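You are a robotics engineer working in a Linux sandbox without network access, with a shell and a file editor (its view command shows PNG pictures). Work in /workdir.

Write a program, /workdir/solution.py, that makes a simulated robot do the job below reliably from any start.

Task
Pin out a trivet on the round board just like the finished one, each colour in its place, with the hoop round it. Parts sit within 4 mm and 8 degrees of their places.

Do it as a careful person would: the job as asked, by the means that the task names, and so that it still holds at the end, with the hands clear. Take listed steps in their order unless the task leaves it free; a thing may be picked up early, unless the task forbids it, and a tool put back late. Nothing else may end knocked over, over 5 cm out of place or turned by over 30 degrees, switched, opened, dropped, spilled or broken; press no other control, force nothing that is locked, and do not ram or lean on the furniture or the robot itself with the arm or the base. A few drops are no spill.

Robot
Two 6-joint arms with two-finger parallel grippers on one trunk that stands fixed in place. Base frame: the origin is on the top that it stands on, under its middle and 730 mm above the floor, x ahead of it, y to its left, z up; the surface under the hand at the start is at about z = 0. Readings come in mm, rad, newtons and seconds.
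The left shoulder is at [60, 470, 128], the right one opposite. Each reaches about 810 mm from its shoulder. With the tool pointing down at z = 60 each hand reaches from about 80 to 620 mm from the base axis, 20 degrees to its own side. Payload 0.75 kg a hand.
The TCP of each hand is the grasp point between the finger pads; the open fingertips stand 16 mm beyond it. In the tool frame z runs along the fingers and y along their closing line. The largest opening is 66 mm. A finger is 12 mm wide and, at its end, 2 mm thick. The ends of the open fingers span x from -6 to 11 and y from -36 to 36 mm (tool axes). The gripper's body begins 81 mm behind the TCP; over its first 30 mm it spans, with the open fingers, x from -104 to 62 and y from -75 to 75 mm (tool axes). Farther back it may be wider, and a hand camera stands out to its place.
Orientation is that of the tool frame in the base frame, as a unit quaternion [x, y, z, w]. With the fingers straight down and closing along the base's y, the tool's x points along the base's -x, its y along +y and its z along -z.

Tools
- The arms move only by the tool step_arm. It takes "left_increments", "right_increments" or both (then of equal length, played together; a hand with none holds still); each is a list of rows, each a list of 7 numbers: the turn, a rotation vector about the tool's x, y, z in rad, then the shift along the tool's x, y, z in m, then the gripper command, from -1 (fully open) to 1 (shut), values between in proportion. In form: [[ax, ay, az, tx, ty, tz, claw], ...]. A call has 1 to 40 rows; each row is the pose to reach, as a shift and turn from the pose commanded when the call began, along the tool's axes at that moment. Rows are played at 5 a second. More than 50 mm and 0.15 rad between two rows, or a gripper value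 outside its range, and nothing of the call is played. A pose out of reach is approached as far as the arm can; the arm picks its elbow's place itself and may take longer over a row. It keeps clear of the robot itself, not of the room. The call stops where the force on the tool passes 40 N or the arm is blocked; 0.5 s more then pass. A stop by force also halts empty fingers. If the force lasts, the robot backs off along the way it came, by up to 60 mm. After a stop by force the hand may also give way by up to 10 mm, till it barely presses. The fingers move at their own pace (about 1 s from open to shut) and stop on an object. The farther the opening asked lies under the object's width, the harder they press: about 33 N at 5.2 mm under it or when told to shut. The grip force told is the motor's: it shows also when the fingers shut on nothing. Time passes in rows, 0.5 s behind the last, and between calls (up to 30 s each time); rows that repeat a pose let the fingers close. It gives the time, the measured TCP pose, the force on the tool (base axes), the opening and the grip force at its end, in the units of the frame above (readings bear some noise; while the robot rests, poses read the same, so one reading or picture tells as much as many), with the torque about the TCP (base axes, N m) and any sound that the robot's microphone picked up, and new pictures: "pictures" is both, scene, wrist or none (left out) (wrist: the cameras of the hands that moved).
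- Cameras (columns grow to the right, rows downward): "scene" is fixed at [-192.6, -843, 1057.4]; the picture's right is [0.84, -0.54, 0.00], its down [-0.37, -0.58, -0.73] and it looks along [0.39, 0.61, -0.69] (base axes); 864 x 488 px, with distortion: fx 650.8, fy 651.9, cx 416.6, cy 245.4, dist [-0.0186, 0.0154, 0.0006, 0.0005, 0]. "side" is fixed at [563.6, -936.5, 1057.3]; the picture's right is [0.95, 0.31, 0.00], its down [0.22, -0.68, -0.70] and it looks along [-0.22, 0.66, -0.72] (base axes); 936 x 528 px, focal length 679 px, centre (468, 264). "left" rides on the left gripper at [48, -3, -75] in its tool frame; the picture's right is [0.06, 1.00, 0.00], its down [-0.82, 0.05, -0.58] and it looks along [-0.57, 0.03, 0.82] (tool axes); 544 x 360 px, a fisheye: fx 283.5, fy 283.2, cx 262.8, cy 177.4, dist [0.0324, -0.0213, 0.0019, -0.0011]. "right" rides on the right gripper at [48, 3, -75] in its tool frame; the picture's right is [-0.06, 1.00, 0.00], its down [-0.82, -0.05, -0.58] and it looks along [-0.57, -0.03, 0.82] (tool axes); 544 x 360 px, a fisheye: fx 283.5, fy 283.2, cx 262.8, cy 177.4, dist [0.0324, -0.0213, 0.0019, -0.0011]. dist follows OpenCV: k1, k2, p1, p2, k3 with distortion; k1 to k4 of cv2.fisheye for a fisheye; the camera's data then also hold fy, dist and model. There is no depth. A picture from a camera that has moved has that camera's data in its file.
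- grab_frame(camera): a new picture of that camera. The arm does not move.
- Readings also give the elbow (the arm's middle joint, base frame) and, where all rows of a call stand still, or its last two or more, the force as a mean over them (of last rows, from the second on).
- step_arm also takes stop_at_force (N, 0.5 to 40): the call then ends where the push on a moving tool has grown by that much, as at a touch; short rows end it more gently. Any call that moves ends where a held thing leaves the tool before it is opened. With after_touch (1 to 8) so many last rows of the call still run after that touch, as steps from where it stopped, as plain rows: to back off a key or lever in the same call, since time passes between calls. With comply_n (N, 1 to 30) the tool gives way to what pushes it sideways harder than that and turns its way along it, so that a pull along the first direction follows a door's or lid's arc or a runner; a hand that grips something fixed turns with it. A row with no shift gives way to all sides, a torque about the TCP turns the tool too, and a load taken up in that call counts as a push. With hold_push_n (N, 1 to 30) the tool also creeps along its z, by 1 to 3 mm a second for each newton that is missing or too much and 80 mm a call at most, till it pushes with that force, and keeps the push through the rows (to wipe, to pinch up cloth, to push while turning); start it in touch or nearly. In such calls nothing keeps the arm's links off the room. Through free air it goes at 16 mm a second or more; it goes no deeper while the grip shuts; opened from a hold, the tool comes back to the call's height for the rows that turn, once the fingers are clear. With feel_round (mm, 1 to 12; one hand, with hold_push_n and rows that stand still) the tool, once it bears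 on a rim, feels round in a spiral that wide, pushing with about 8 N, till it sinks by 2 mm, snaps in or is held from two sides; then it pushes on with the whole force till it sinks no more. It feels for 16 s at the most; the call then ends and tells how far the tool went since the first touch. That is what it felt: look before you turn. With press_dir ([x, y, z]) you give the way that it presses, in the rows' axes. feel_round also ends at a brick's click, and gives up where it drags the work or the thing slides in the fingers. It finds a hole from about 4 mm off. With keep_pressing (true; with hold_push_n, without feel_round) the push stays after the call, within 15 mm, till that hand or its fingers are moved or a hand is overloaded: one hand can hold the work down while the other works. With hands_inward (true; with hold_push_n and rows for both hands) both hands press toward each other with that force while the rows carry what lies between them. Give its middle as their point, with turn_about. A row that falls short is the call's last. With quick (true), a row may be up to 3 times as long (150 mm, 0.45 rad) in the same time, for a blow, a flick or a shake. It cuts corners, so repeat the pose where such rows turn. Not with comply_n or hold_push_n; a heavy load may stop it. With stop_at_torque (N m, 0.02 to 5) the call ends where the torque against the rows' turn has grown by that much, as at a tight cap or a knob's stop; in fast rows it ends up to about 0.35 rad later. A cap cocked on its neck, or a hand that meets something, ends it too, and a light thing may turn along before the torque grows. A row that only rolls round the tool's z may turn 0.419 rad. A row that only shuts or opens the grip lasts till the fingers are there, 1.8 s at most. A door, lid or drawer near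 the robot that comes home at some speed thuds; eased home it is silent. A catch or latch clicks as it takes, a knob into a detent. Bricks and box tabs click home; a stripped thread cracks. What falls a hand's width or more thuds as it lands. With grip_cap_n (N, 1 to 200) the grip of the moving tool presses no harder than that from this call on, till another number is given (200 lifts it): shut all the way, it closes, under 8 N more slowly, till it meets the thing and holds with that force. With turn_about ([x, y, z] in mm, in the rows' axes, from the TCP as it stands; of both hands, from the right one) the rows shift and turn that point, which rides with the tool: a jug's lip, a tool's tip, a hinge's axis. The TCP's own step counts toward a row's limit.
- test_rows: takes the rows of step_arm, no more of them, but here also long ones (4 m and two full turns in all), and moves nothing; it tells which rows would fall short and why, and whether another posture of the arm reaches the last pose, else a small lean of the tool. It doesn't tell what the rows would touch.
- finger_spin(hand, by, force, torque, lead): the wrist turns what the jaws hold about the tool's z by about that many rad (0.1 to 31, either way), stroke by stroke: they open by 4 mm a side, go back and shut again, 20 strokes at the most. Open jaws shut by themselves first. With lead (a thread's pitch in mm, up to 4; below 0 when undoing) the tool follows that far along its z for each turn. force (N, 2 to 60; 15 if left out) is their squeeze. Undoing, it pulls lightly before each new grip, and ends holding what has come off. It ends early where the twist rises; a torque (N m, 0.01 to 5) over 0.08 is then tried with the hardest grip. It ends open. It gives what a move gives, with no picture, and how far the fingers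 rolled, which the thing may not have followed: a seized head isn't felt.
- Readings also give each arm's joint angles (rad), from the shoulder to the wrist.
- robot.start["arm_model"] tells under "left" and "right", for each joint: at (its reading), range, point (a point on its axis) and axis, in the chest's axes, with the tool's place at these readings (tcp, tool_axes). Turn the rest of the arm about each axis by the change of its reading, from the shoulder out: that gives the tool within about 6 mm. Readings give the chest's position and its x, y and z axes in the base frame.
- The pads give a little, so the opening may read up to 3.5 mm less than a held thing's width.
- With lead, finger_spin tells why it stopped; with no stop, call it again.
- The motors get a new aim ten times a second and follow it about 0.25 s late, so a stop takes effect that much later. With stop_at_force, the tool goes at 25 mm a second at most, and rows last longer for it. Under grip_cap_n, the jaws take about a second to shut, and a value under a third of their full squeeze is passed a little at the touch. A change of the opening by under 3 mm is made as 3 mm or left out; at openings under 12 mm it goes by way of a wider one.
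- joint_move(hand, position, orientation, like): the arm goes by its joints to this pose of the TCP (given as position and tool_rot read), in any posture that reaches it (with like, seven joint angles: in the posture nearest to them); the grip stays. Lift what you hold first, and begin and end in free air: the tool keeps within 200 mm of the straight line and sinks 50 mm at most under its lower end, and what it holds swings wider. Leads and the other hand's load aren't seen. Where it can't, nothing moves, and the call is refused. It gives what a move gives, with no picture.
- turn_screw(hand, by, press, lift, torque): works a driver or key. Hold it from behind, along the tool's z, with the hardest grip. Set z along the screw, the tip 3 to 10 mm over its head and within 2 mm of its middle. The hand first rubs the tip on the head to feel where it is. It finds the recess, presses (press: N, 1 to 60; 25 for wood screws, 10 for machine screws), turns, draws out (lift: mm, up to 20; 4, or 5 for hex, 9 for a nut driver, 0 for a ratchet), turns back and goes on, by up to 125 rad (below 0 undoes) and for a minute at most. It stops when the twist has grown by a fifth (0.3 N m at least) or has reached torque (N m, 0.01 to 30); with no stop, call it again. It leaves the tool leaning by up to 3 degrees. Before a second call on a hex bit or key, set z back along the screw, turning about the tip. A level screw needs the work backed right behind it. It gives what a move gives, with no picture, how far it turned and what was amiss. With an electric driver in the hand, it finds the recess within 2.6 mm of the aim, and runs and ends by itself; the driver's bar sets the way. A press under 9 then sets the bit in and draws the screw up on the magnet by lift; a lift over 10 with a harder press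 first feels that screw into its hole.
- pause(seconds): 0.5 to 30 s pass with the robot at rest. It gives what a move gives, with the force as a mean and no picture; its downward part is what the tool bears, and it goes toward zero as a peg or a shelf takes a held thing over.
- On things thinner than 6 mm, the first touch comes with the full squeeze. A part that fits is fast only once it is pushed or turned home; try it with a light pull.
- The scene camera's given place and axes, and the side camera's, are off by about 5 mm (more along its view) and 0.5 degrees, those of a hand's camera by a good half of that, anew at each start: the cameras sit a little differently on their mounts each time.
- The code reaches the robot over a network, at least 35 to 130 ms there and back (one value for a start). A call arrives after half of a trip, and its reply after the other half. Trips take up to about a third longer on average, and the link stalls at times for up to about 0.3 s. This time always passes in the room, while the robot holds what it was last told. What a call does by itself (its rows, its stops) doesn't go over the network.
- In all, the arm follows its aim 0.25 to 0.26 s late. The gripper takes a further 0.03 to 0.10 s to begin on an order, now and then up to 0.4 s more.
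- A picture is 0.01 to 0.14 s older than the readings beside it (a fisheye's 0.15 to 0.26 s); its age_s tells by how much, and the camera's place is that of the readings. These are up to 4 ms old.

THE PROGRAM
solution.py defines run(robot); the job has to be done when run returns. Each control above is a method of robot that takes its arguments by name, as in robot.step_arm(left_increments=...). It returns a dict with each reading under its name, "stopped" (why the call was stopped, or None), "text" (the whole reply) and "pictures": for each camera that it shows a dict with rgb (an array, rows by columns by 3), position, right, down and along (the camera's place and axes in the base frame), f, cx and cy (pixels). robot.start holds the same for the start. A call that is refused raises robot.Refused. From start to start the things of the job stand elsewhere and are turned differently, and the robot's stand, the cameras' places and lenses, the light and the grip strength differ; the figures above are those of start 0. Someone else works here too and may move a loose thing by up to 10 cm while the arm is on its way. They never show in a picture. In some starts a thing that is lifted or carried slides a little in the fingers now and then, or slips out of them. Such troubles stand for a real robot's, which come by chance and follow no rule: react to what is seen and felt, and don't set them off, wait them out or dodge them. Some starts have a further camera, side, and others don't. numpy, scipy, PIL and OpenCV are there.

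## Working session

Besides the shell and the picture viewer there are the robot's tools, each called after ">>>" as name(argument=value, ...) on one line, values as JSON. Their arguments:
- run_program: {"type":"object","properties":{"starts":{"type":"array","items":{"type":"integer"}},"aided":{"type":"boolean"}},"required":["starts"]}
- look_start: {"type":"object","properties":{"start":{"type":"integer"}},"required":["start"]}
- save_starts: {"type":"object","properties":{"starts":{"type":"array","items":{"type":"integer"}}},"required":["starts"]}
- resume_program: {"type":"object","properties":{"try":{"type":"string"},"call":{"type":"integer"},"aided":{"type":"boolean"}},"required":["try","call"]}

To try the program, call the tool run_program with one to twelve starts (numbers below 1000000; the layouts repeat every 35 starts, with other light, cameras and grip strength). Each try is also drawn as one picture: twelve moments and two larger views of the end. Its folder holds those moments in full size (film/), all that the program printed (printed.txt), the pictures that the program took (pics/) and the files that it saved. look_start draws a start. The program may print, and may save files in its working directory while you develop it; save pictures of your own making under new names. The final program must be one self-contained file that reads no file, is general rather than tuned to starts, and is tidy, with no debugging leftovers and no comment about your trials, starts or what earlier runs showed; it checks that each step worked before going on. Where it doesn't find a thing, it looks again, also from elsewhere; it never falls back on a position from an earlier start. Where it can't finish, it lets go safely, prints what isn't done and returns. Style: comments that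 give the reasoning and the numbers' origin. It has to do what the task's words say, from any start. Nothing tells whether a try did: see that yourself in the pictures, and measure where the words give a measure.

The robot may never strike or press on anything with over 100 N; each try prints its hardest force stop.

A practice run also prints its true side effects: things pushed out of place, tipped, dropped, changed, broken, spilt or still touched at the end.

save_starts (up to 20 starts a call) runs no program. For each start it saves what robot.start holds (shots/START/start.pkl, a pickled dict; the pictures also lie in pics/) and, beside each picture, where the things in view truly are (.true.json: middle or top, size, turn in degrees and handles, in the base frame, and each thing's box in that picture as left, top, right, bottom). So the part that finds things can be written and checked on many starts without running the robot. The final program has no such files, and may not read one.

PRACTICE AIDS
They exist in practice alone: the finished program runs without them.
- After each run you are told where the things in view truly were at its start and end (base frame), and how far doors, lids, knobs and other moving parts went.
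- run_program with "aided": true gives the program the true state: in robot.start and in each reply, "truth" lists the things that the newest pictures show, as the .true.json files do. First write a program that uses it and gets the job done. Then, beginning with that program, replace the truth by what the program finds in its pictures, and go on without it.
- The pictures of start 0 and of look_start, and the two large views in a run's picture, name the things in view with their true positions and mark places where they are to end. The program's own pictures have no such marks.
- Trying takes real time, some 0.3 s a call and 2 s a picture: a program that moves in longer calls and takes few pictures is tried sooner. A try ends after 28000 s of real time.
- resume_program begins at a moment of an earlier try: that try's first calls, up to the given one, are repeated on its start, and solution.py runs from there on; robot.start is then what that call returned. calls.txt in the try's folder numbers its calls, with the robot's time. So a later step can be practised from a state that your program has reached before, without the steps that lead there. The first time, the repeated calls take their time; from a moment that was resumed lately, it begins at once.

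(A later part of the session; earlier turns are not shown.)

View /workdir/runs/025_start3017/film.png

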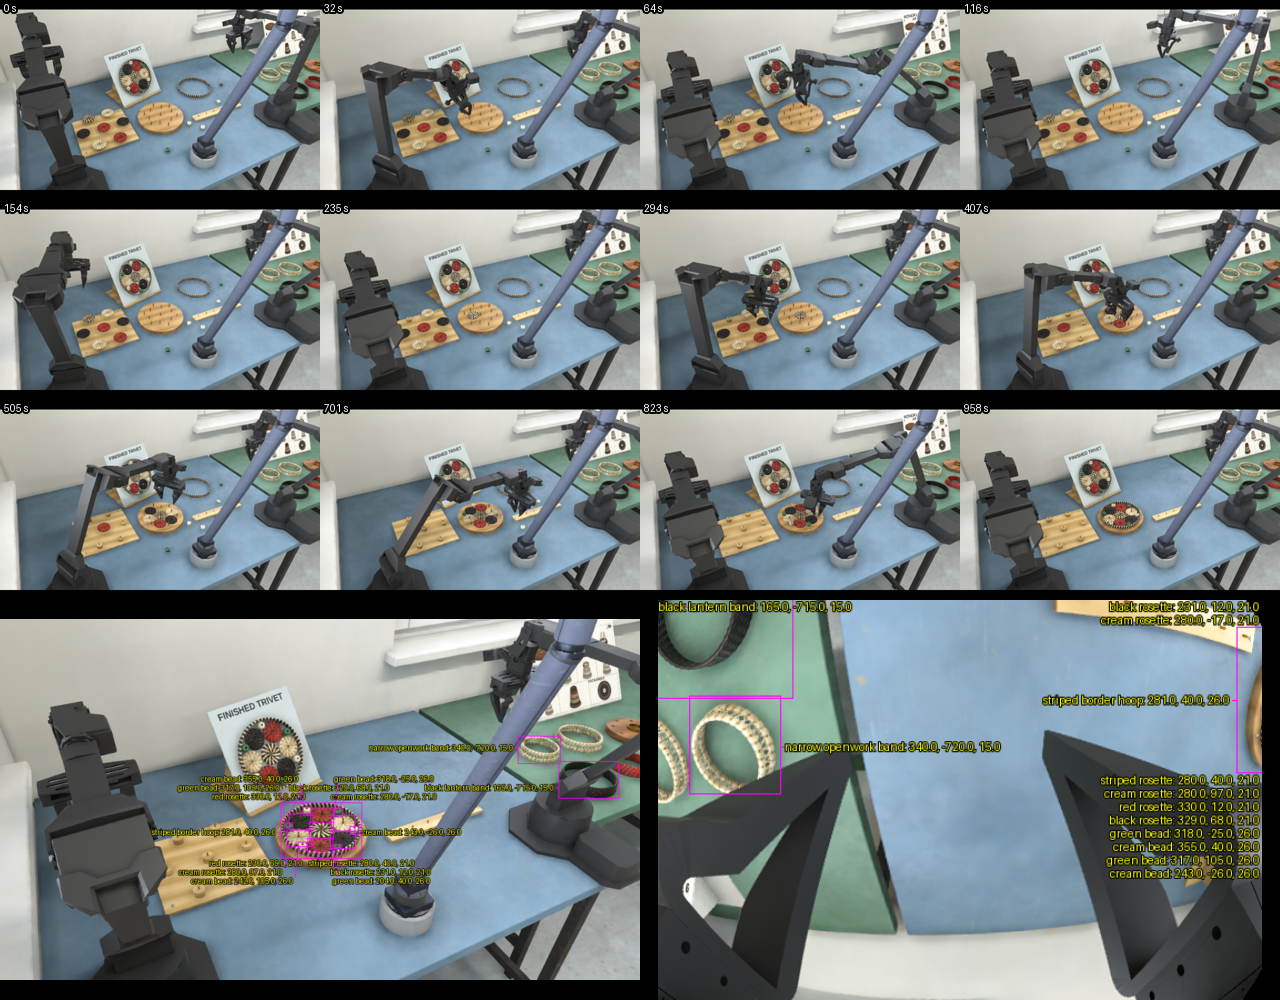

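View /workdir/runs/025_start3041/film.png

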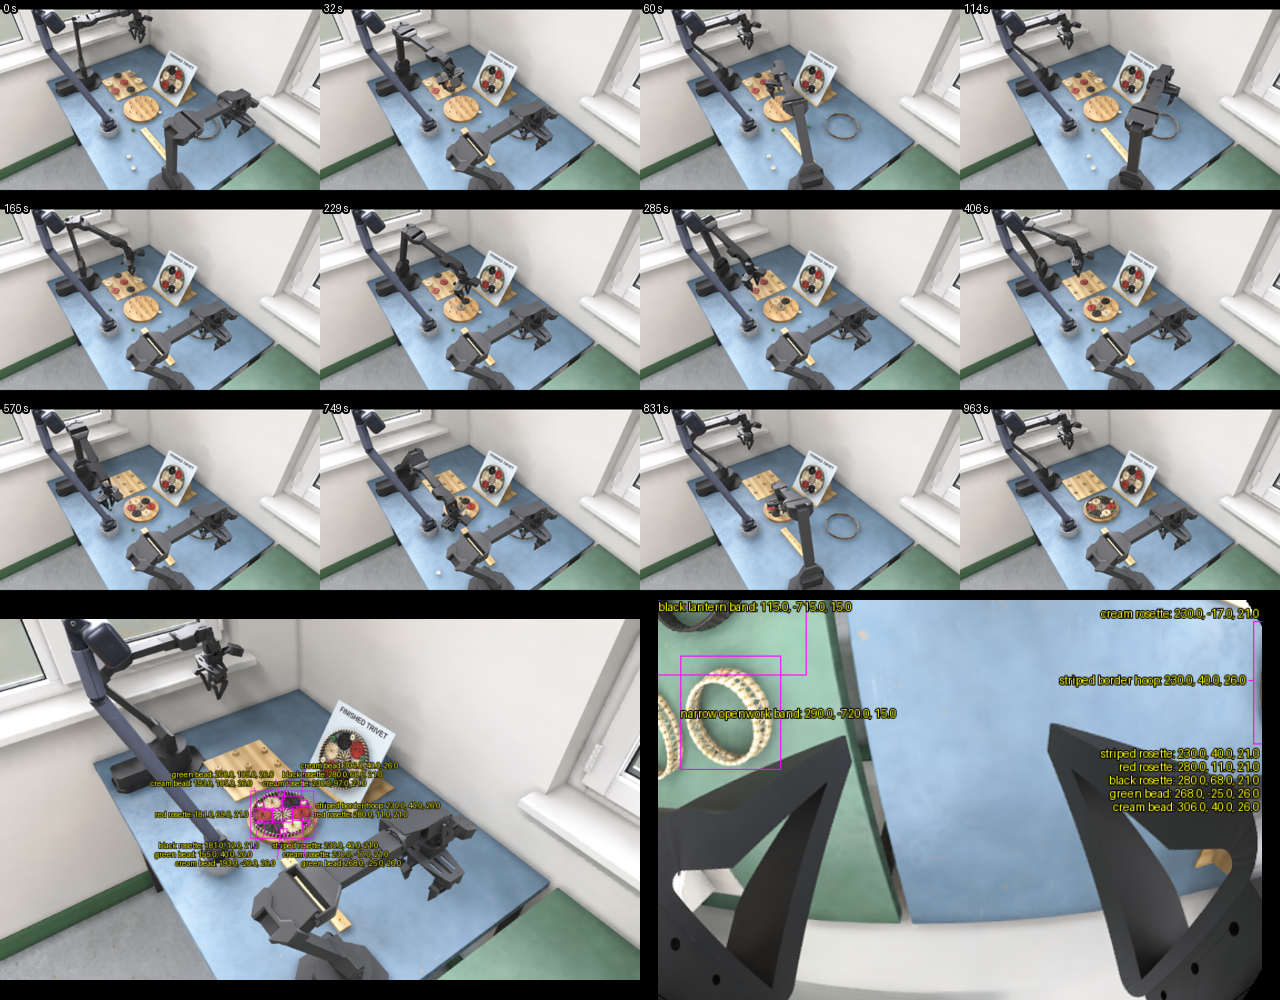

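```bash
cd /workdir; cp solution.py bak/solution_c11.py; rm -rf bak/src_c11; cp -r src bak/src_c11; cat src/p1_base.py src/p3_board.py src/p5_room.py; grep -n -i -E "open\(|pickle|truth|debug|trace|TODO|start [0-9]" solution.py
```

```text
"""Pin out a trivet on the round board like the finished one, and lay the hoop round it.

The trivet is seven rosettes and six beads, each on a pin of the board. The steps are:
1. Find the round board and the stand with the finished trivet in the fixed cameras' pictures.
2. Calibrate each arm on the empty board, as the motors' readings are too far off to thread a pin.
3. Read the colour on each pin of the finished trivet, and look the table over for the loose parts.
4. For each seat: measure its part from two sides, pick it up, measure it again in the fingers, lower it onto its
   pin with the board in view, let go, and look whether it sits. The hoop goes on last in the same way.
5. Look the whole board over, deal again with whatever does not sit, and move both hands clear.

All lengths are in mm and all angles in rad; places are in the base frame unless a name says otherwise.
"""
import collections
import itertools

import cv2
import numpy as np

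UP = np.array([0.0, 0.0, 1.0])
DEG = np.pi / 180


class Trouble(Exception):
    """A step did not work out; the message says which."""


SETBACKS = (Trouble, ValueError, cv2.error)     # the last two come from a fit that a picture leaves without a solution


# ---------------------------------------------------------------- geometry

def rot(vector):
    return cv2.Rodrigues(np.asarray(vector, float))[0]


def rotvec(R):
    return cv2.Rodrigues(np.ascontiguousarray(R))[0].ravel()


def nearest_rotation(M):
    u, _, v = np.linalg.svd(M)
    return u @ v


def from_quaternion(q):
    q = np.asarray(q, float)
    return rot(unit(q[:3]) * 2 * np.arctan2(norm(q[:3]), q[3]))


def quaternion(R):
    vector = rotvec(R)
    return [*map(float, unit(vector) * np.sin(norm(vector) / 2)), float(np.cos(norm(vector) / 2))]


def norm(v):
    return np.linalg.norm(v, axis=-1)


def unit(v):
    v = np.asarray(v, float)
    return v / (norm(v)[..., None] + 1e-12)


def level(v):
    return v * np.array([1.0, 1.0, 0.0])


def wrap(angle):
    return (angle + np.pi) % (2 * np.pi) - np.pi


def heading(angle):
    return np.stack([np.cos(angle), np.sin(angle), np.zeros_like(angle, float)], -1)


def bearing(v):
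    return np.arctan2(v[..., 1], v[..., 0])


def turn_between(a, b):
    """The shortest rotation that takes direction a to direction b."""
    axis = np.cross(a, b)
    return rot(unit(axis) * np.arctan2(norm(axis), np.dot(a, b)))


def pointing(yaw, tilt=0.0, roll=0.0):
    """Tool axes with the fingers down and the camera looking along yaw; tilt swings the fingertips that way."""
    return rot([0, 0, yaw]) @ rot([0, -tilt, 0]) @ rot([roll, 0, 0]) @ np.diag([-1.0, 1.0, -1.0])


def ring(radius, z, count=12):
    """Points spread evenly on a level circle round the z axis."""
    return radius * heading(np.arange(count) * 2 * np.pi / count) + z * UP


def block(low, high, step):
    """Points that fill the box between two corners, at most step apart."""
    axes = [np.linspace(a, b, int(np.ceil((b - a) / step)) + 1) for a, b in zip(low, high)]
    return np.stack(np.meshgrid(*axes), -1).reshape(-1, 3)


def doubt(shift, turn, lever=(0, 0, 0)):
    """The covariance of a pose, at lever from its pivot, that may be off by so much along and about each axis."""
    root = np.diag(np.r_[np.ones(3) * shift, np.ones(3) * turn])
    root[:3, 3:] = np.cross(root[3:, 3:], lever).T
    return root @ root.T


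def solve(misfit, x, scale, rounds=5):
    """Least squares by Gauss and Newton from x; a misfit beyond scale counts for less.

    Returns x, its information matrix and the misfits.
    """
    for _ in range(rounds):
        error = misfit(x)
        slopes = np.array([misfit(x + step) - error for step in np.eye(len(x)) * 1e-4]).T / 1e-4
        step = np.zeros(len(x))
        for _ in range(8):
            weighted = slopes.T / np.hypot(1, (error + slopes @ step) / scale) ** 1.5
            information = weighted @ slopes + 1e-9 * np.eye(len(x))
            step = np.linalg.solve(information, -weighted @ error)
        x = x + step
        if np.abs(step).max() < 0.01:
            break
    return x, information, misfit(x)


# ---------------------------------------------------------------- pictures

def sample(image, uv):
    """The image's values at the pixels uv; NaN outside it."""
    flat = np.nan_to_num(np.asarray(uv, np.float32), nan=-9).reshape(-1, uv.shape[-2], 2)
    out = cv2.remap(image, flat[..., 0], flat[..., 1], cv2.INTER_LINEAR,
                    borderMode=cv2.BORDER_CONSTANT, borderValue=(np.nan,) * 4)
    return out.reshape(uv.shape[:-1] + image.shape[2:])


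def peaks(score):
    """For each row: where it is greatest, to a fraction of a sample, and that value."""
    k = np.clip(score.argmax(1), 1, score.shape[1] - 2)
    before, top, after = (score[np.arange(len(k)), k + d] for d in (-1, 0, 1))
    return k + np.clip(0.5 * (before - after) / np.minimum(before - 2 * top + after, -1e-6), -1, 1), top


class View:
    """One picture with its camera's place p and axes R (columns: right, down, along)."""

    def __init__(self, picture):
        self.rgb = np.asarray(picture["rgb"]).astype(np.float32)
        self.p = np.array(picture["position"], float)
        self.R = nearest_rotation(np.array([picture["right"], picture["down"], picture["along"]], float).T)
        self.f = np.array([picture["f"], picture.get("fy", picture["f"])], float)
        self.c = np.array([picture["cx"], picture["cy"]], float)
        self.fisheye = picture.get("model") == "fisheye"
        self.k = np.array(picture.get("dist", np.zeros(5)), float)
        self.hidden = np.zeros(self.rgb.shape[:2], np.uint8)

    def pixels(self, Q):
        """Pixels of points given in the camera's own axes (OpenCV's lens models)."""
        k = self.k
        if self.fisheye:
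            r = np.hypot(Q[..., 0], Q[..., 1]) + 1e-9
            t = np.arctan2(r, Q[..., 2])
            t2 = np.minimum(t * t, 2.0)     # the polynomial folds back beyond the picture's corners
            bent = t * (1 + t2 * (k[0] + t2 * (k[1] + t2 * (k[2] + t2 * k[3]))))
            return Q[..., :2] * (bent / r)[..., None] * self.f + self.c
        depth = np.maximum(Q[..., 2], 1e-3)
        x, y = Q[..., 0] / depth, Q[..., 1] / depth
        r2 = np.minimum(x * x + y * y, 2.0)
        g = 1 + r2 * (k[0] + r2 * (k[1] + r2 * k[4]))
        return np.stack([x * g + 2 * k[2] * x * y + k[3] * (r2 + 2 * x * x),
                         y * g + k[2] * (r2 + 2 * y * y) + 2 * k[3] * x * y], -1) * self.f + self.c

    def project(self, P):
        return self.pixels((np.asarray(P, float) - self.p) @ self.R)

    def rays(self, uv):
        want = (np.asarray(uv, float) - self.c) / self.f
        m = want.copy()
        for _ in range(7):
            if self.fisheye:
                t = norm(m)[..., None] + 1e-9
                Q = np.concatenate([m * np.sin(t) / t, np.cos(t)], -1)
            else:
                Q = np.concatenate([m, np.ones_like(m[..., :1])], -1)
            m = m + want - (self.pixels(Q) - self.c) / self.f
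        return unit(Q) @ self.R.T

    def at_height(self, uv, z):
        d = self.rays(uv)
        return self.p + d * ((z - self.p[2]) / np.minimum(d[..., 2], -1e-3))[..., None]

    def cover(self, points, margin=2):
        """Marks the convex outline of these points as showing something else than is looked for."""
        points = points[(points - self.p) @ self.R[:, 2] > 0]
        if len(points):
            hull = cv2.convexHull(np.clip(self.project(points), -3000, 3000).round().astype(np.int32))
            cv2.fillConvexPoly(self.hidden, hull, 1)
            cv2.polylines(self.hidden, [hull], True, 1, 2 * margin)

    def visible(self, blur=0.7):
        """The picture with its grain smoothed and NaN where it is hidden."""
        image = cv2.GaussianBlur(self.rgb, (0, 0), blur)
        image[self.hidden > 0] = np.nan
        return image

    def moved(self, step, pivot):
        """The same picture with the camera shifted by step[:3] and turned by step[3:] about the pivot."""
        view = self.copy(False)
        turn = rot(step[3:])
        view.p, view.R = pivot + step[:3] + turn @ (self.p - pivot), turn @ self.R
        return view

    def copy(self, own_mask=True):
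        view = object.__new__(View)
        view.__dict__.update(self.__dict__)
        if own_mask:
            view.hidden = self.hidden.copy()
        return view


# ---------------------------------------------------------------- the round board

# The board's make, measured in hand camera pictures from many sides.
BOARD_RADIUS, BOARD_HEIGHT, BOARD_CHAMFER = 105.7, 18.0, 1.1
PIN_HEIGHT, PIN_RADIUS, PIN_CONE = 19.8, 1.5, 2.5
PIN_SHAPE = np.vstack([ring(PIN_RADIUS, 0), ring(PIN_RADIUS, PIN_HEIGHT - PIN_CONE), ring(0.6, PIN_HEIGHT)])
SIXTHS = np.arange(6) * 60 * DEG
# The centre pin, six more for rosettes and six for beads, in the board's axes.
PINS = np.vstack([np.zeros(3), 57.15 * heading(SIXTHS + 30 * DEG), 75.2 * heading(SIXTHS)])
SCREWS = 99.6 * heading(SIXTHS) + 0.7 * UP
PIVOT = 100.0       # a camera's pose is varied about a point this far ahead of it, where the fingertips are


def warmth(rgb):
    """Red against blue: about 0.18 on wood, 0 on white and -0.09 on the table."""
    return (rgb[..., 0] - rgb[..., 2]) / (rgb.sum(-1) + 30)


def board_candidates(view):
    """(score, place) for the spots of the table that look most like a wooden disc of the board's size."""
    cell = 5.0
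    grid = np.stack([*np.meshgrid(np.arange(0, 750, cell), np.arange(-550, 550, cell), indexing="ij")], -1)
    grid = np.dstack([grid, np.full(grid.shape[:2], BOARD_HEIGHT)])
    rgb = sample(view.visible(), view.project(grid))
    # Dark pixels are arms, which tell nothing about what lies behind them.
    wood = np.nan_to_num(np.clip((warmth(rgb) - 0.1) / 0.05, -1, 1) * (rgb.sum(-1) > 200)).astype(np.float32)
    r = np.hypot(*np.meshgrid(*[np.arange(-28, 29) * cell] * 2))
    inside = (r < BOARD_RADIUS - 6) * (0.3 + r / BOARD_RADIUS)
    outside = (r > BOARD_RADIUS + 6) & (r < BOARD_RADIUS + 28)
    kernel = inside / inside.sum() - outside / outside.sum()
    score = cv2.filter2D(wood, -1, kernel.astype(np.float32) / 2, borderType=cv2.BORDER_CONSTANT)
    found = []
    for _ in range(2):
        best = np.unravel_index(score.argmax(), score.shape)
        found.append((float(score[best]), grid[best]))
        score[norm(grid - grid[best]) < BOARD_RADIUS] = -1
    return found


class Board:
    """The round board: the middle of its top, and its turn."""

    def __init__(self, centre, yaw=0.0):
        self.centre, self.yaw = np.array(centre, float), yaw

    def world(self, local):
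        return self.centre + local @ rot([0, 0, self.yaw]).T

    def rim_marks(self, view, image, reach):
        """Points of the rim with the pixel where wood gives way to table, up to reach pixels from where expected."""
        out = heading(np.arange(0, 360, 2) * DEG)
        # Where the board's side faces the camera its outline is the foot, which lies in shade and counts for less.
        foot = out @ (view.p - self.centre) > BOARD_RADIUS
        P = self.centre + out * BOARD_RADIUS - np.where(foot, BOARD_HEIGHT, BOARD_CHAMFER)[:, None] * UP
        uv = view.project(P)
        along = unit(view.project(P + 0.1 * np.cross(UP, out)) - uv)
        normal = along[:, ::-1] * [1, -1]
        normal *= np.sign(((view.project(P + out) - uv) * normal).sum(1))[:, None]
        steps = np.arange(-reach - 3, reach + 3.01, 0.5)
        line = uv[:, None] + normal[:, None] * steps[:, None]
        rgb = np.mean([sample(image, line + k * along[:, None]) for k in (-1.5, 0, 1.5)], 0)
        red = rgb[..., 0] - rgb[..., 2]
        at, _ = peaks(np.nan_to_num(red[:, 4:-8] - red[:, 8:-4]))
        rows, k = np.arange(len(P)), at.round().astype(int)
        inner, outer = rgb[rows, k], rgb[rows, k + 12]
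        good = (warmth(inner) > 0.06) & (warmth(outer) < warmth(inner) - 0.15) & (outer.sum(1) > 150)
        seen = uv + normal * (at / 2 - reach)[:, None]
        return [(P[good], seen[good], normal[good] * np.where(foot, 0.15, 0.5)[good, None])]

    @staticmethod
    def brass(view):
        """High on the pins: they are darker than the wood in blue more than in red, which the grain is not."""
        return 0.5 * np.log(view.rgb[..., 0] + 15) - np.log(view.rgb[..., 2] + 15)

    def pin_marks(self, view, brass, reach):
        """The middle of each pin in view, with the pixel where a drawing of the pin matches best."""
        marks = []
        for foot in self.world(PINS):
            outline = view.project(foot + PIN_SHAPE)
            low, high = np.floor(outline.min(0) - 3).astype(int), np.ceil(outline.max(0) + 4).astype(int)
            if (low < reach).any() or (high + reach > brass.shape[::-1]).any():
                continue
            drawing = np.zeros((high - low)[::-1] * 4, np.uint8)
            hull = cv2.convexHull(((outline - low + 0.5) * 4 - 0.5).astype(np.float32))
            cv2.fillConvexPoly(drawing, (hull * 16).round().astype(np.int32), 255, cv2.LINE_8, 4)
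            drawing = cv2.resize(drawing.astype(np.float32), tuple(map(int, high - low)), interpolation=cv2.INTER_AREA)
            drawing = cv2.GaussianBlur(drawing, (0, 0), 0.9)
            if view.hidden[low[1]:high[1], low[0]:high[0]][drawing > 1].any():
                continue
            match = cv2.matchTemplate(brass[low[1] - reach:high[1] + reach, low[0] - reach:high[0] + reach],
                                      drawing, cv2.TM_CCOEFF_NORMED)
            y, x = np.unravel_index(match.argmax(), match.shape)
            if match[y, x] < 0.72 or not (0 < x < 2 * reach and 0 < y < 2 * reach):
                continue
            m = match[y - 1:y + 2, x - 1:x + 2].astype(float)
            twist = (m[2, 2] + m[0, 0] - m[0, 2] - m[2, 0]) / 4
            bend = np.array([[m[1, 2] + m[1, 0] - 2 * m[1, 1], twist], [twist, m[2, 1] + m[0, 1] - 2 * m[1, 1]]])
            fine = np.linalg.lstsq(bend, [(m[1, 0] - m[1, 2]) / 2, (m[0, 1] - m[2, 1]) / 2], rcond=None)[0]
            middle = foot + UP * PIN_HEIGHT / 2
            marks.append(point_mark(middle, view.project(middle) + np.clip(fine, -1, 1) + [x - reach, y - reach], 1.0))
        return marks

    def screw_marks(self, view, image):
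        """Each screw head in view, with the middle of its grey patch in the wood."""
        steps = np.arange(-4.5, 4.51, 0.25)
        patch = np.stack([*np.meshgrid(steps, steps), np.zeros((len(steps),) * 2)], -1)
        patch = patch[norm(patch) < 4.5]
        marks = []
        for screw in self.world(SCREWS):
            rgb = sample(image, view.project(screw + patch))
            if not np.isfinite(rgb).all():
                continue
            grey = -warmth(rgb)
            low, high = np.percentile(grey, [15, 85])
            weight = np.clip((grey - low) / (high - low + 1e-6), 0.3, 0.7) - 0.3
            if high - low > 0.08 and weight[norm(patch) > 4.1].mean() < 0.08:
                marks.append(point_mark(screw, view.project(screw + weight @ patch / weight.sum()), 0.6))
        return marks

    def locate_camera(self, view, reaches, spread):
        """The view with its camera's pose refitted to rim, pins and screws, and how many pins and screws it used.

        reaches: the search width in pixels of each round; spread: how far off (mm, rad) the pose may be.
        """
        image, brass, step, spots = view.visible(), self.brass(view), np.zeros(6), []
        sigma = np.repeat(spread, 3)
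        pivot = view.p + view.R[:, 2] * PIVOT
        for reach in reaches:
            now = view.moved(step, pivot)
            spots = self.pin_marks(now, brass, reach + 2) if reach <= 10 else []
            spots += self.screw_marks(now, image) if reach <= 3 else []
            P, seen, weight = map(np.concatenate, zip(*self.rim_marks(now, image, reach), *spots))

            def misfit(x):
                # Marks are good to about 0.3 px.
                return np.r_[((view.moved(x * sigma, pivot).project(P) - seen) * weight).sum(1), 0.3 * x]

            x, information, _ = solve(misfit, step / sigma, 0.5, 3)
            step = x * sigma
        view = view.moved(step, pivot)
        view.covariance = np.linalg.inv(information / 0.3 ** 2) * np.outer(sigma, sigma)
        return view, sum(norm(view.project(P[0]) - seen[0]) < 1.2 for P, seen, _ in spots)

    def turn_seen(self, view):
        """The turn, within 30 degrees of its own, at which the pins show best in this view."""
        brass = self.brass(view)
        ridge = cv2.GaussianBlur(brass, (0, 0), 1.5) - cv2.GaussianBlur(brass, (0, 0), 6)
        ridge[cv2.dilate(view.hidden, np.ones((13, 13), np.uint8)) > 0] = 0
        ridge = cv2.dilate(np.clip(ridge, 0, 0.15), np.ones((5, 5), np.uint8))
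        turns = np.arange(-30, 30) * DEG
        P = np.array([Board(self.centre, self.yaw + turn).world(PINS[1:]) for turn in turns]) + UP * PIN_HEIGHT / 2
        return turns[np.nan_to_num(sample(ridge, view.project(P))).sum(1).argmax()]


def point_mark(point, pixel, weight):
    """A point seen at a pixel, as two marks like those of an edge: one along the rows and one along the columns."""
    return np.array([point, point]), np.array([pixel, pixel]), np.eye(2) * weight


class Sight:
    """A hand camera's pose in the board's axes, with the joint readings that go with it."""

    def __init__(self, view, board):
        turn = rot([0, 0, board.yaw])
        self.q, self.R = view.q, turn.T @ view.R
        self.pivot = turn.T @ (view.p - board.centre) + self.R[:, 2] * PIVOT
        both = np.kron(np.eye(2), turn)
        # The gears' play adds about 0.3 mm and 1.5 mrad to the doubt that the picture leaves.
        covariance = both.T @ view.covariance @ both + doubt(0.3, 0.0015)
        self.weights = np.linalg.cholesky(np.linalg.inv(covariance)).T

    def misfit(self, arm, board):
        turn = rot([0, 0, -board.yaw])
        p, R = arm.camera_pose(*arm.forward(self.q + arm.offsets))
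        pivot = turn @ (p + R[:, 2] * PIVOT - board.centre)
        return self.weights @ np.r_[pivot - self.pivot, rotvec(turn @ R @ self.R.T)]


def calibrate(arms, board):
    """Fits the arms' joint offsets, feet and camera mounts, and the board's place, to the arms' sights of it."""
    # Expected sizes: joints off by some degrees, the foot by some mm, the camera by 3 mm and 0.3 degrees.
    sigma = np.r_[[4 * DEG] * 6, 6, 6, 2, [3.0] * 3, [0.35 * DEG] * 3]
    arms = [arm for arm in arms if arm.sights]

    def misfit(x):
        board.centre, board.yaw = np.r_[x[:2], BOARD_HEIGHT], x[2] / 100
        for arm, own in zip(arms, x[3:].reshape(-1, len(sigma))):
            arm.calibration, (arm.offsets, arm.shift, shift, turn) = own.copy(), np.split(own * sigma, [6, 9, 12])
            arm.mount = (arm.given_mount[0] + shift, rot(turn) @ arm.given_mount[1])
        return np.concatenate([sight.misfit(arm, board) for arm in arms for sight in arm.sights] + [x[3:]])

    start = np.concatenate([board.centre[:2], [board.yaw * 100]] + [arm.calibration for arm in arms])
    solve(misfit, start, 3.0)


# ---------------------------------------------------------------- the finished trivet on its stand

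# The stand's make, measured in hand camera pictures: the card's lean and the height of the trivet's middle.
CARD_LEAN, SAMPLE_HEIGHT = 57.7 * DEG, 106.0
# The stand's side view as (distance behind the trivet's middle, height); it is 240 mm wide.
STAND_SIDE, STAND_HALF_WIDTH = np.array([[-68, 0], [-68, 14], [66, 228], [88, 230], [120, 10], [120, 0]]), 121.0
KINDS = [ROSETTE] * 7 + [BEAD] * 6      # what goes on each pin


class Stand:
    """The middle of the finished trivet, the way its card leans away, and how far off that place may be."""

    def __init__(self, middle, yaw, margin):
        self.middle, self.yaw, self.margin = middle, yaw, margin
        # The card's axes answer to the board's: up the card is away from the robot, as a worker would compare them.
        self.R = rot([0, 0, yaw]) @ rot([0, -CARD_LEAN, 0])

    def outline(self):
        side = np.array([[x, 0, z] for x, z in STAND_SIDE])
        local = np.vstack([side + [0, y, 0] for y in np.linspace(-STAND_HALF_WIDTH, STAND_HALF_WIDTH, 7)])
        return level(self.middle) + local @ rot([0, 0, self.yaw]).T

    def pattern(self, view):
        """The colour on each pin, None where it does not show."""
        parts = [Part(kind, None, pin + UP * (kind.half - HOOP.half)) for kind, pin in zip(KINDS, PINS)]
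        return [part.placed(self.middle, self.R).colour_seen(view) for part in parts]


def find_stand(view, margin):
    """The stand as this view shows it; None if it does not show."""
    rgb = view.visible()
    r, g, b = np.moveaxis(np.log(rgb + 20), -1, 0)
    image = np.clip(np.dstack([stripes(view), (r - g - 0.3) / 0.2, (g - np.maximum(r, b) - 0.05) / 0.15,
                               (warmth(rgb) - 0.05) / 0.1]), 0, 1)
    along = np.linspace(-1, 1, 12)[:, None] * [0, 112, 0]

    def shown(poses, local, channel):
        """The channel's mean over the last axis of points given in the card's axes, for poses (x, y, z, yaw)."""
        c, s = np.cos(poses[:, 3:]), np.sin(poses[:, 3:])
        x, y, z = (local.reshape(-1, 3) @ rot([0, -CARD_LEAN, 0]).T).T
        P = poses[:, None, :3] + np.stack([c * x - s * y, s * x + c * y, 0 * c + z], -1)
        values = np.nan_to_num(sample(image[..., channel], view.project(P)), nan=0.2)
        return values.reshape(-1, *local.shape[:-1]).mean(-1)

    def score(poses):
        """A ring of stripes on a plain card, red rosettes and green beads inside it, and a wooden lip below."""
        hoop = shown(poses, ring(89.5, 3, 24), 0) - shown(poses, ring(105, -7.5, 24), 0)
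        red = np.sort(shown(poses, PINS[1:7, None] + ring(22, -2, 8), 1), 1)[:, -2:].mean(1)
        green = np.sort(shown(poses, PINS[7:, None] + ring(5, 3, 4), 2), 1)[:, -3:].mean(1)
        lip = shown(poses, along + [-115, 0, -1], 3) - shown(poses, along + [-104, 0, -7.5], 3)
        return hoop + 0.5 * (red + green + lip) - 0.1 * ((poses[:, 2] - SAMPLE_HEIGHT) / margin * 2) ** 2

    grid = block((150, -500, -48), (740, 500, 48), 8)
    poses = np.column_stack([grid[:, :2], np.full(len(grid), SAMPLE_HEIGHT), grid[:, 2] * DEG])
    poses = np.vstack([some[shown(some, PINS[1:7], 1) > 0.25] for some in np.array_split(poses, 8)])[:30000]
    if len(poses) == 0:
        return None
    best = poses[score(poses).argmax()]
    for step in (4, 4, 3, 2, 2, 1, 1):
        poses = best + step * np.array(list(itertools.product((-1, 0, 1), repeat=4))) * [1, 1, 1, DEG]
        best = poses[score(poses).argmax()]
    return Stand(best[:3], best[3], margin) if score(best[None])[0] > 1.3 else None


# ---------------------------------------------------------------- keeping clear

# The open hand in tool axes, within the stated bounds and as the fixed cameras show it: rail, bracket, camera,
# wrist, knuckles and fingertips.
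HAND = np.vstack([block((-24, -76, -111), (24, 76, -78), 16), block((-106, -26, -140), (-24, 26, -81), 16),
                  block((24, -16, -111), (64, 16, -68), 16), block((-35, -35, -235), (35, 35, -111), 24),
                  block((-22, -69, -78), (22, 69, -34), 20)])
TIPS = block((-2, -35, TIP), (8, 35, TIP), 12)


def finger_points(shut, opening):
    """All that the two fingers fill between these two openings, in tool axes; they are wedges."""
    up, x, y = block((0, 0, 0), (1, 1, 1), 0.125).T
    up = up ** 1.5
    finger = np.column_stack([-1.6 - 18 * up + x * (9.8 + 28 * up),
                              shut / 2 + y * ((opening - shut) / 2 + 2.2 + 22 * up), TIP - 50 * up])
    return np.vstack([finger, finger * [1, -1, 1]])


class Heights:
    """How high things reach over each spot of the table."""
    CELL, CORNER, SHAPE = 2.0, np.array([-260.0, -720.0]), (540, 720)

    def __init__(self, top=None):
        # The table counts as 1 mm lower than it is: the soft arm may brush it with its fingertips.
        self.top = np.full(self.SHAPE, -1, np.float32) if top is None else top.copy()
        self.widened = {}

    @classmethod
    def places(cls):
        return np.moveaxis(np.indices(cls.SHAPE), 0, -1) * cls.CELL + cls.CORNER

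    def cells(self, P):
        index = np.clip(((P[..., :2] - self.CORNER) / self.CELL).round().astype(int), 0, np.array(self.SHAPE) - 1)
        return index[..., 0], index[..., 1]

    def post(self, centre, radius, top):
        near = block(level(centre) - [radius, radius, 0], level(centre) + [radius, radius, 0], self.CELL / 2)
        cells = self.cells(near[norm((near - centre)[:, :2]) <= radius])
        self.top[cells] = np.maximum(self.top[cells], top)

    def add_part(self, part):
        shares = [1] if part.kind is HOOP else np.linspace(0, 1, int(part.kind.radius))
        P = part.points(np.vstack([ring(r * share, z, int(4 * r)) for r, z in part.kind.section for share in shares]))
        np.maximum.at(self.top, self.cells(P), P[:, 2] + 0.5)

    def add_stand(self, stand):
        x, y = np.moveaxis((self.places() - stand.middle[:2]) @ rot([0, 0, stand.yaw])[:2, :2], -1, 0)
        x = x - np.clip(x - STAND_SIDE[2, 0], -stand.margin, stand.margin)
        top = np.interp(x, *STAND_SIDE[1:-1].T, left=-1, right=-1)
        top[np.abs(y) >= STAND_HALF_WIDTH + stand.margin] = -1
        self.top = np.maximum(self.top, top.astype(np.float32))

    def gap(self, P, margin):
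        """The least height of these points above anything that comes within margin of them sideways."""
        if margin not in self.widened:
            size = 2 * int(round(margin / self.CELL)) + 1
            self.widened[margin] = cv2.dilate(self.top, cv2.getStructuringElement(cv2.MORPH_ELLIPSE, (size, size)))
        return (P[..., 2] - self.widened[margin][self.cells(P)]).min()


def forearm_points(arm, q):
    """The underside of the forearm, which is about 70 mm thick."""
    elbow, _, wrist = arm.frames(q)[2][2:5]
    across = unit(np.cross(wrist - elbow, UP))
    return np.vstack([np.linspace(elbow, wrist, 14) + across * y - 35 * UP for y in (-35, 0, 35)])
```

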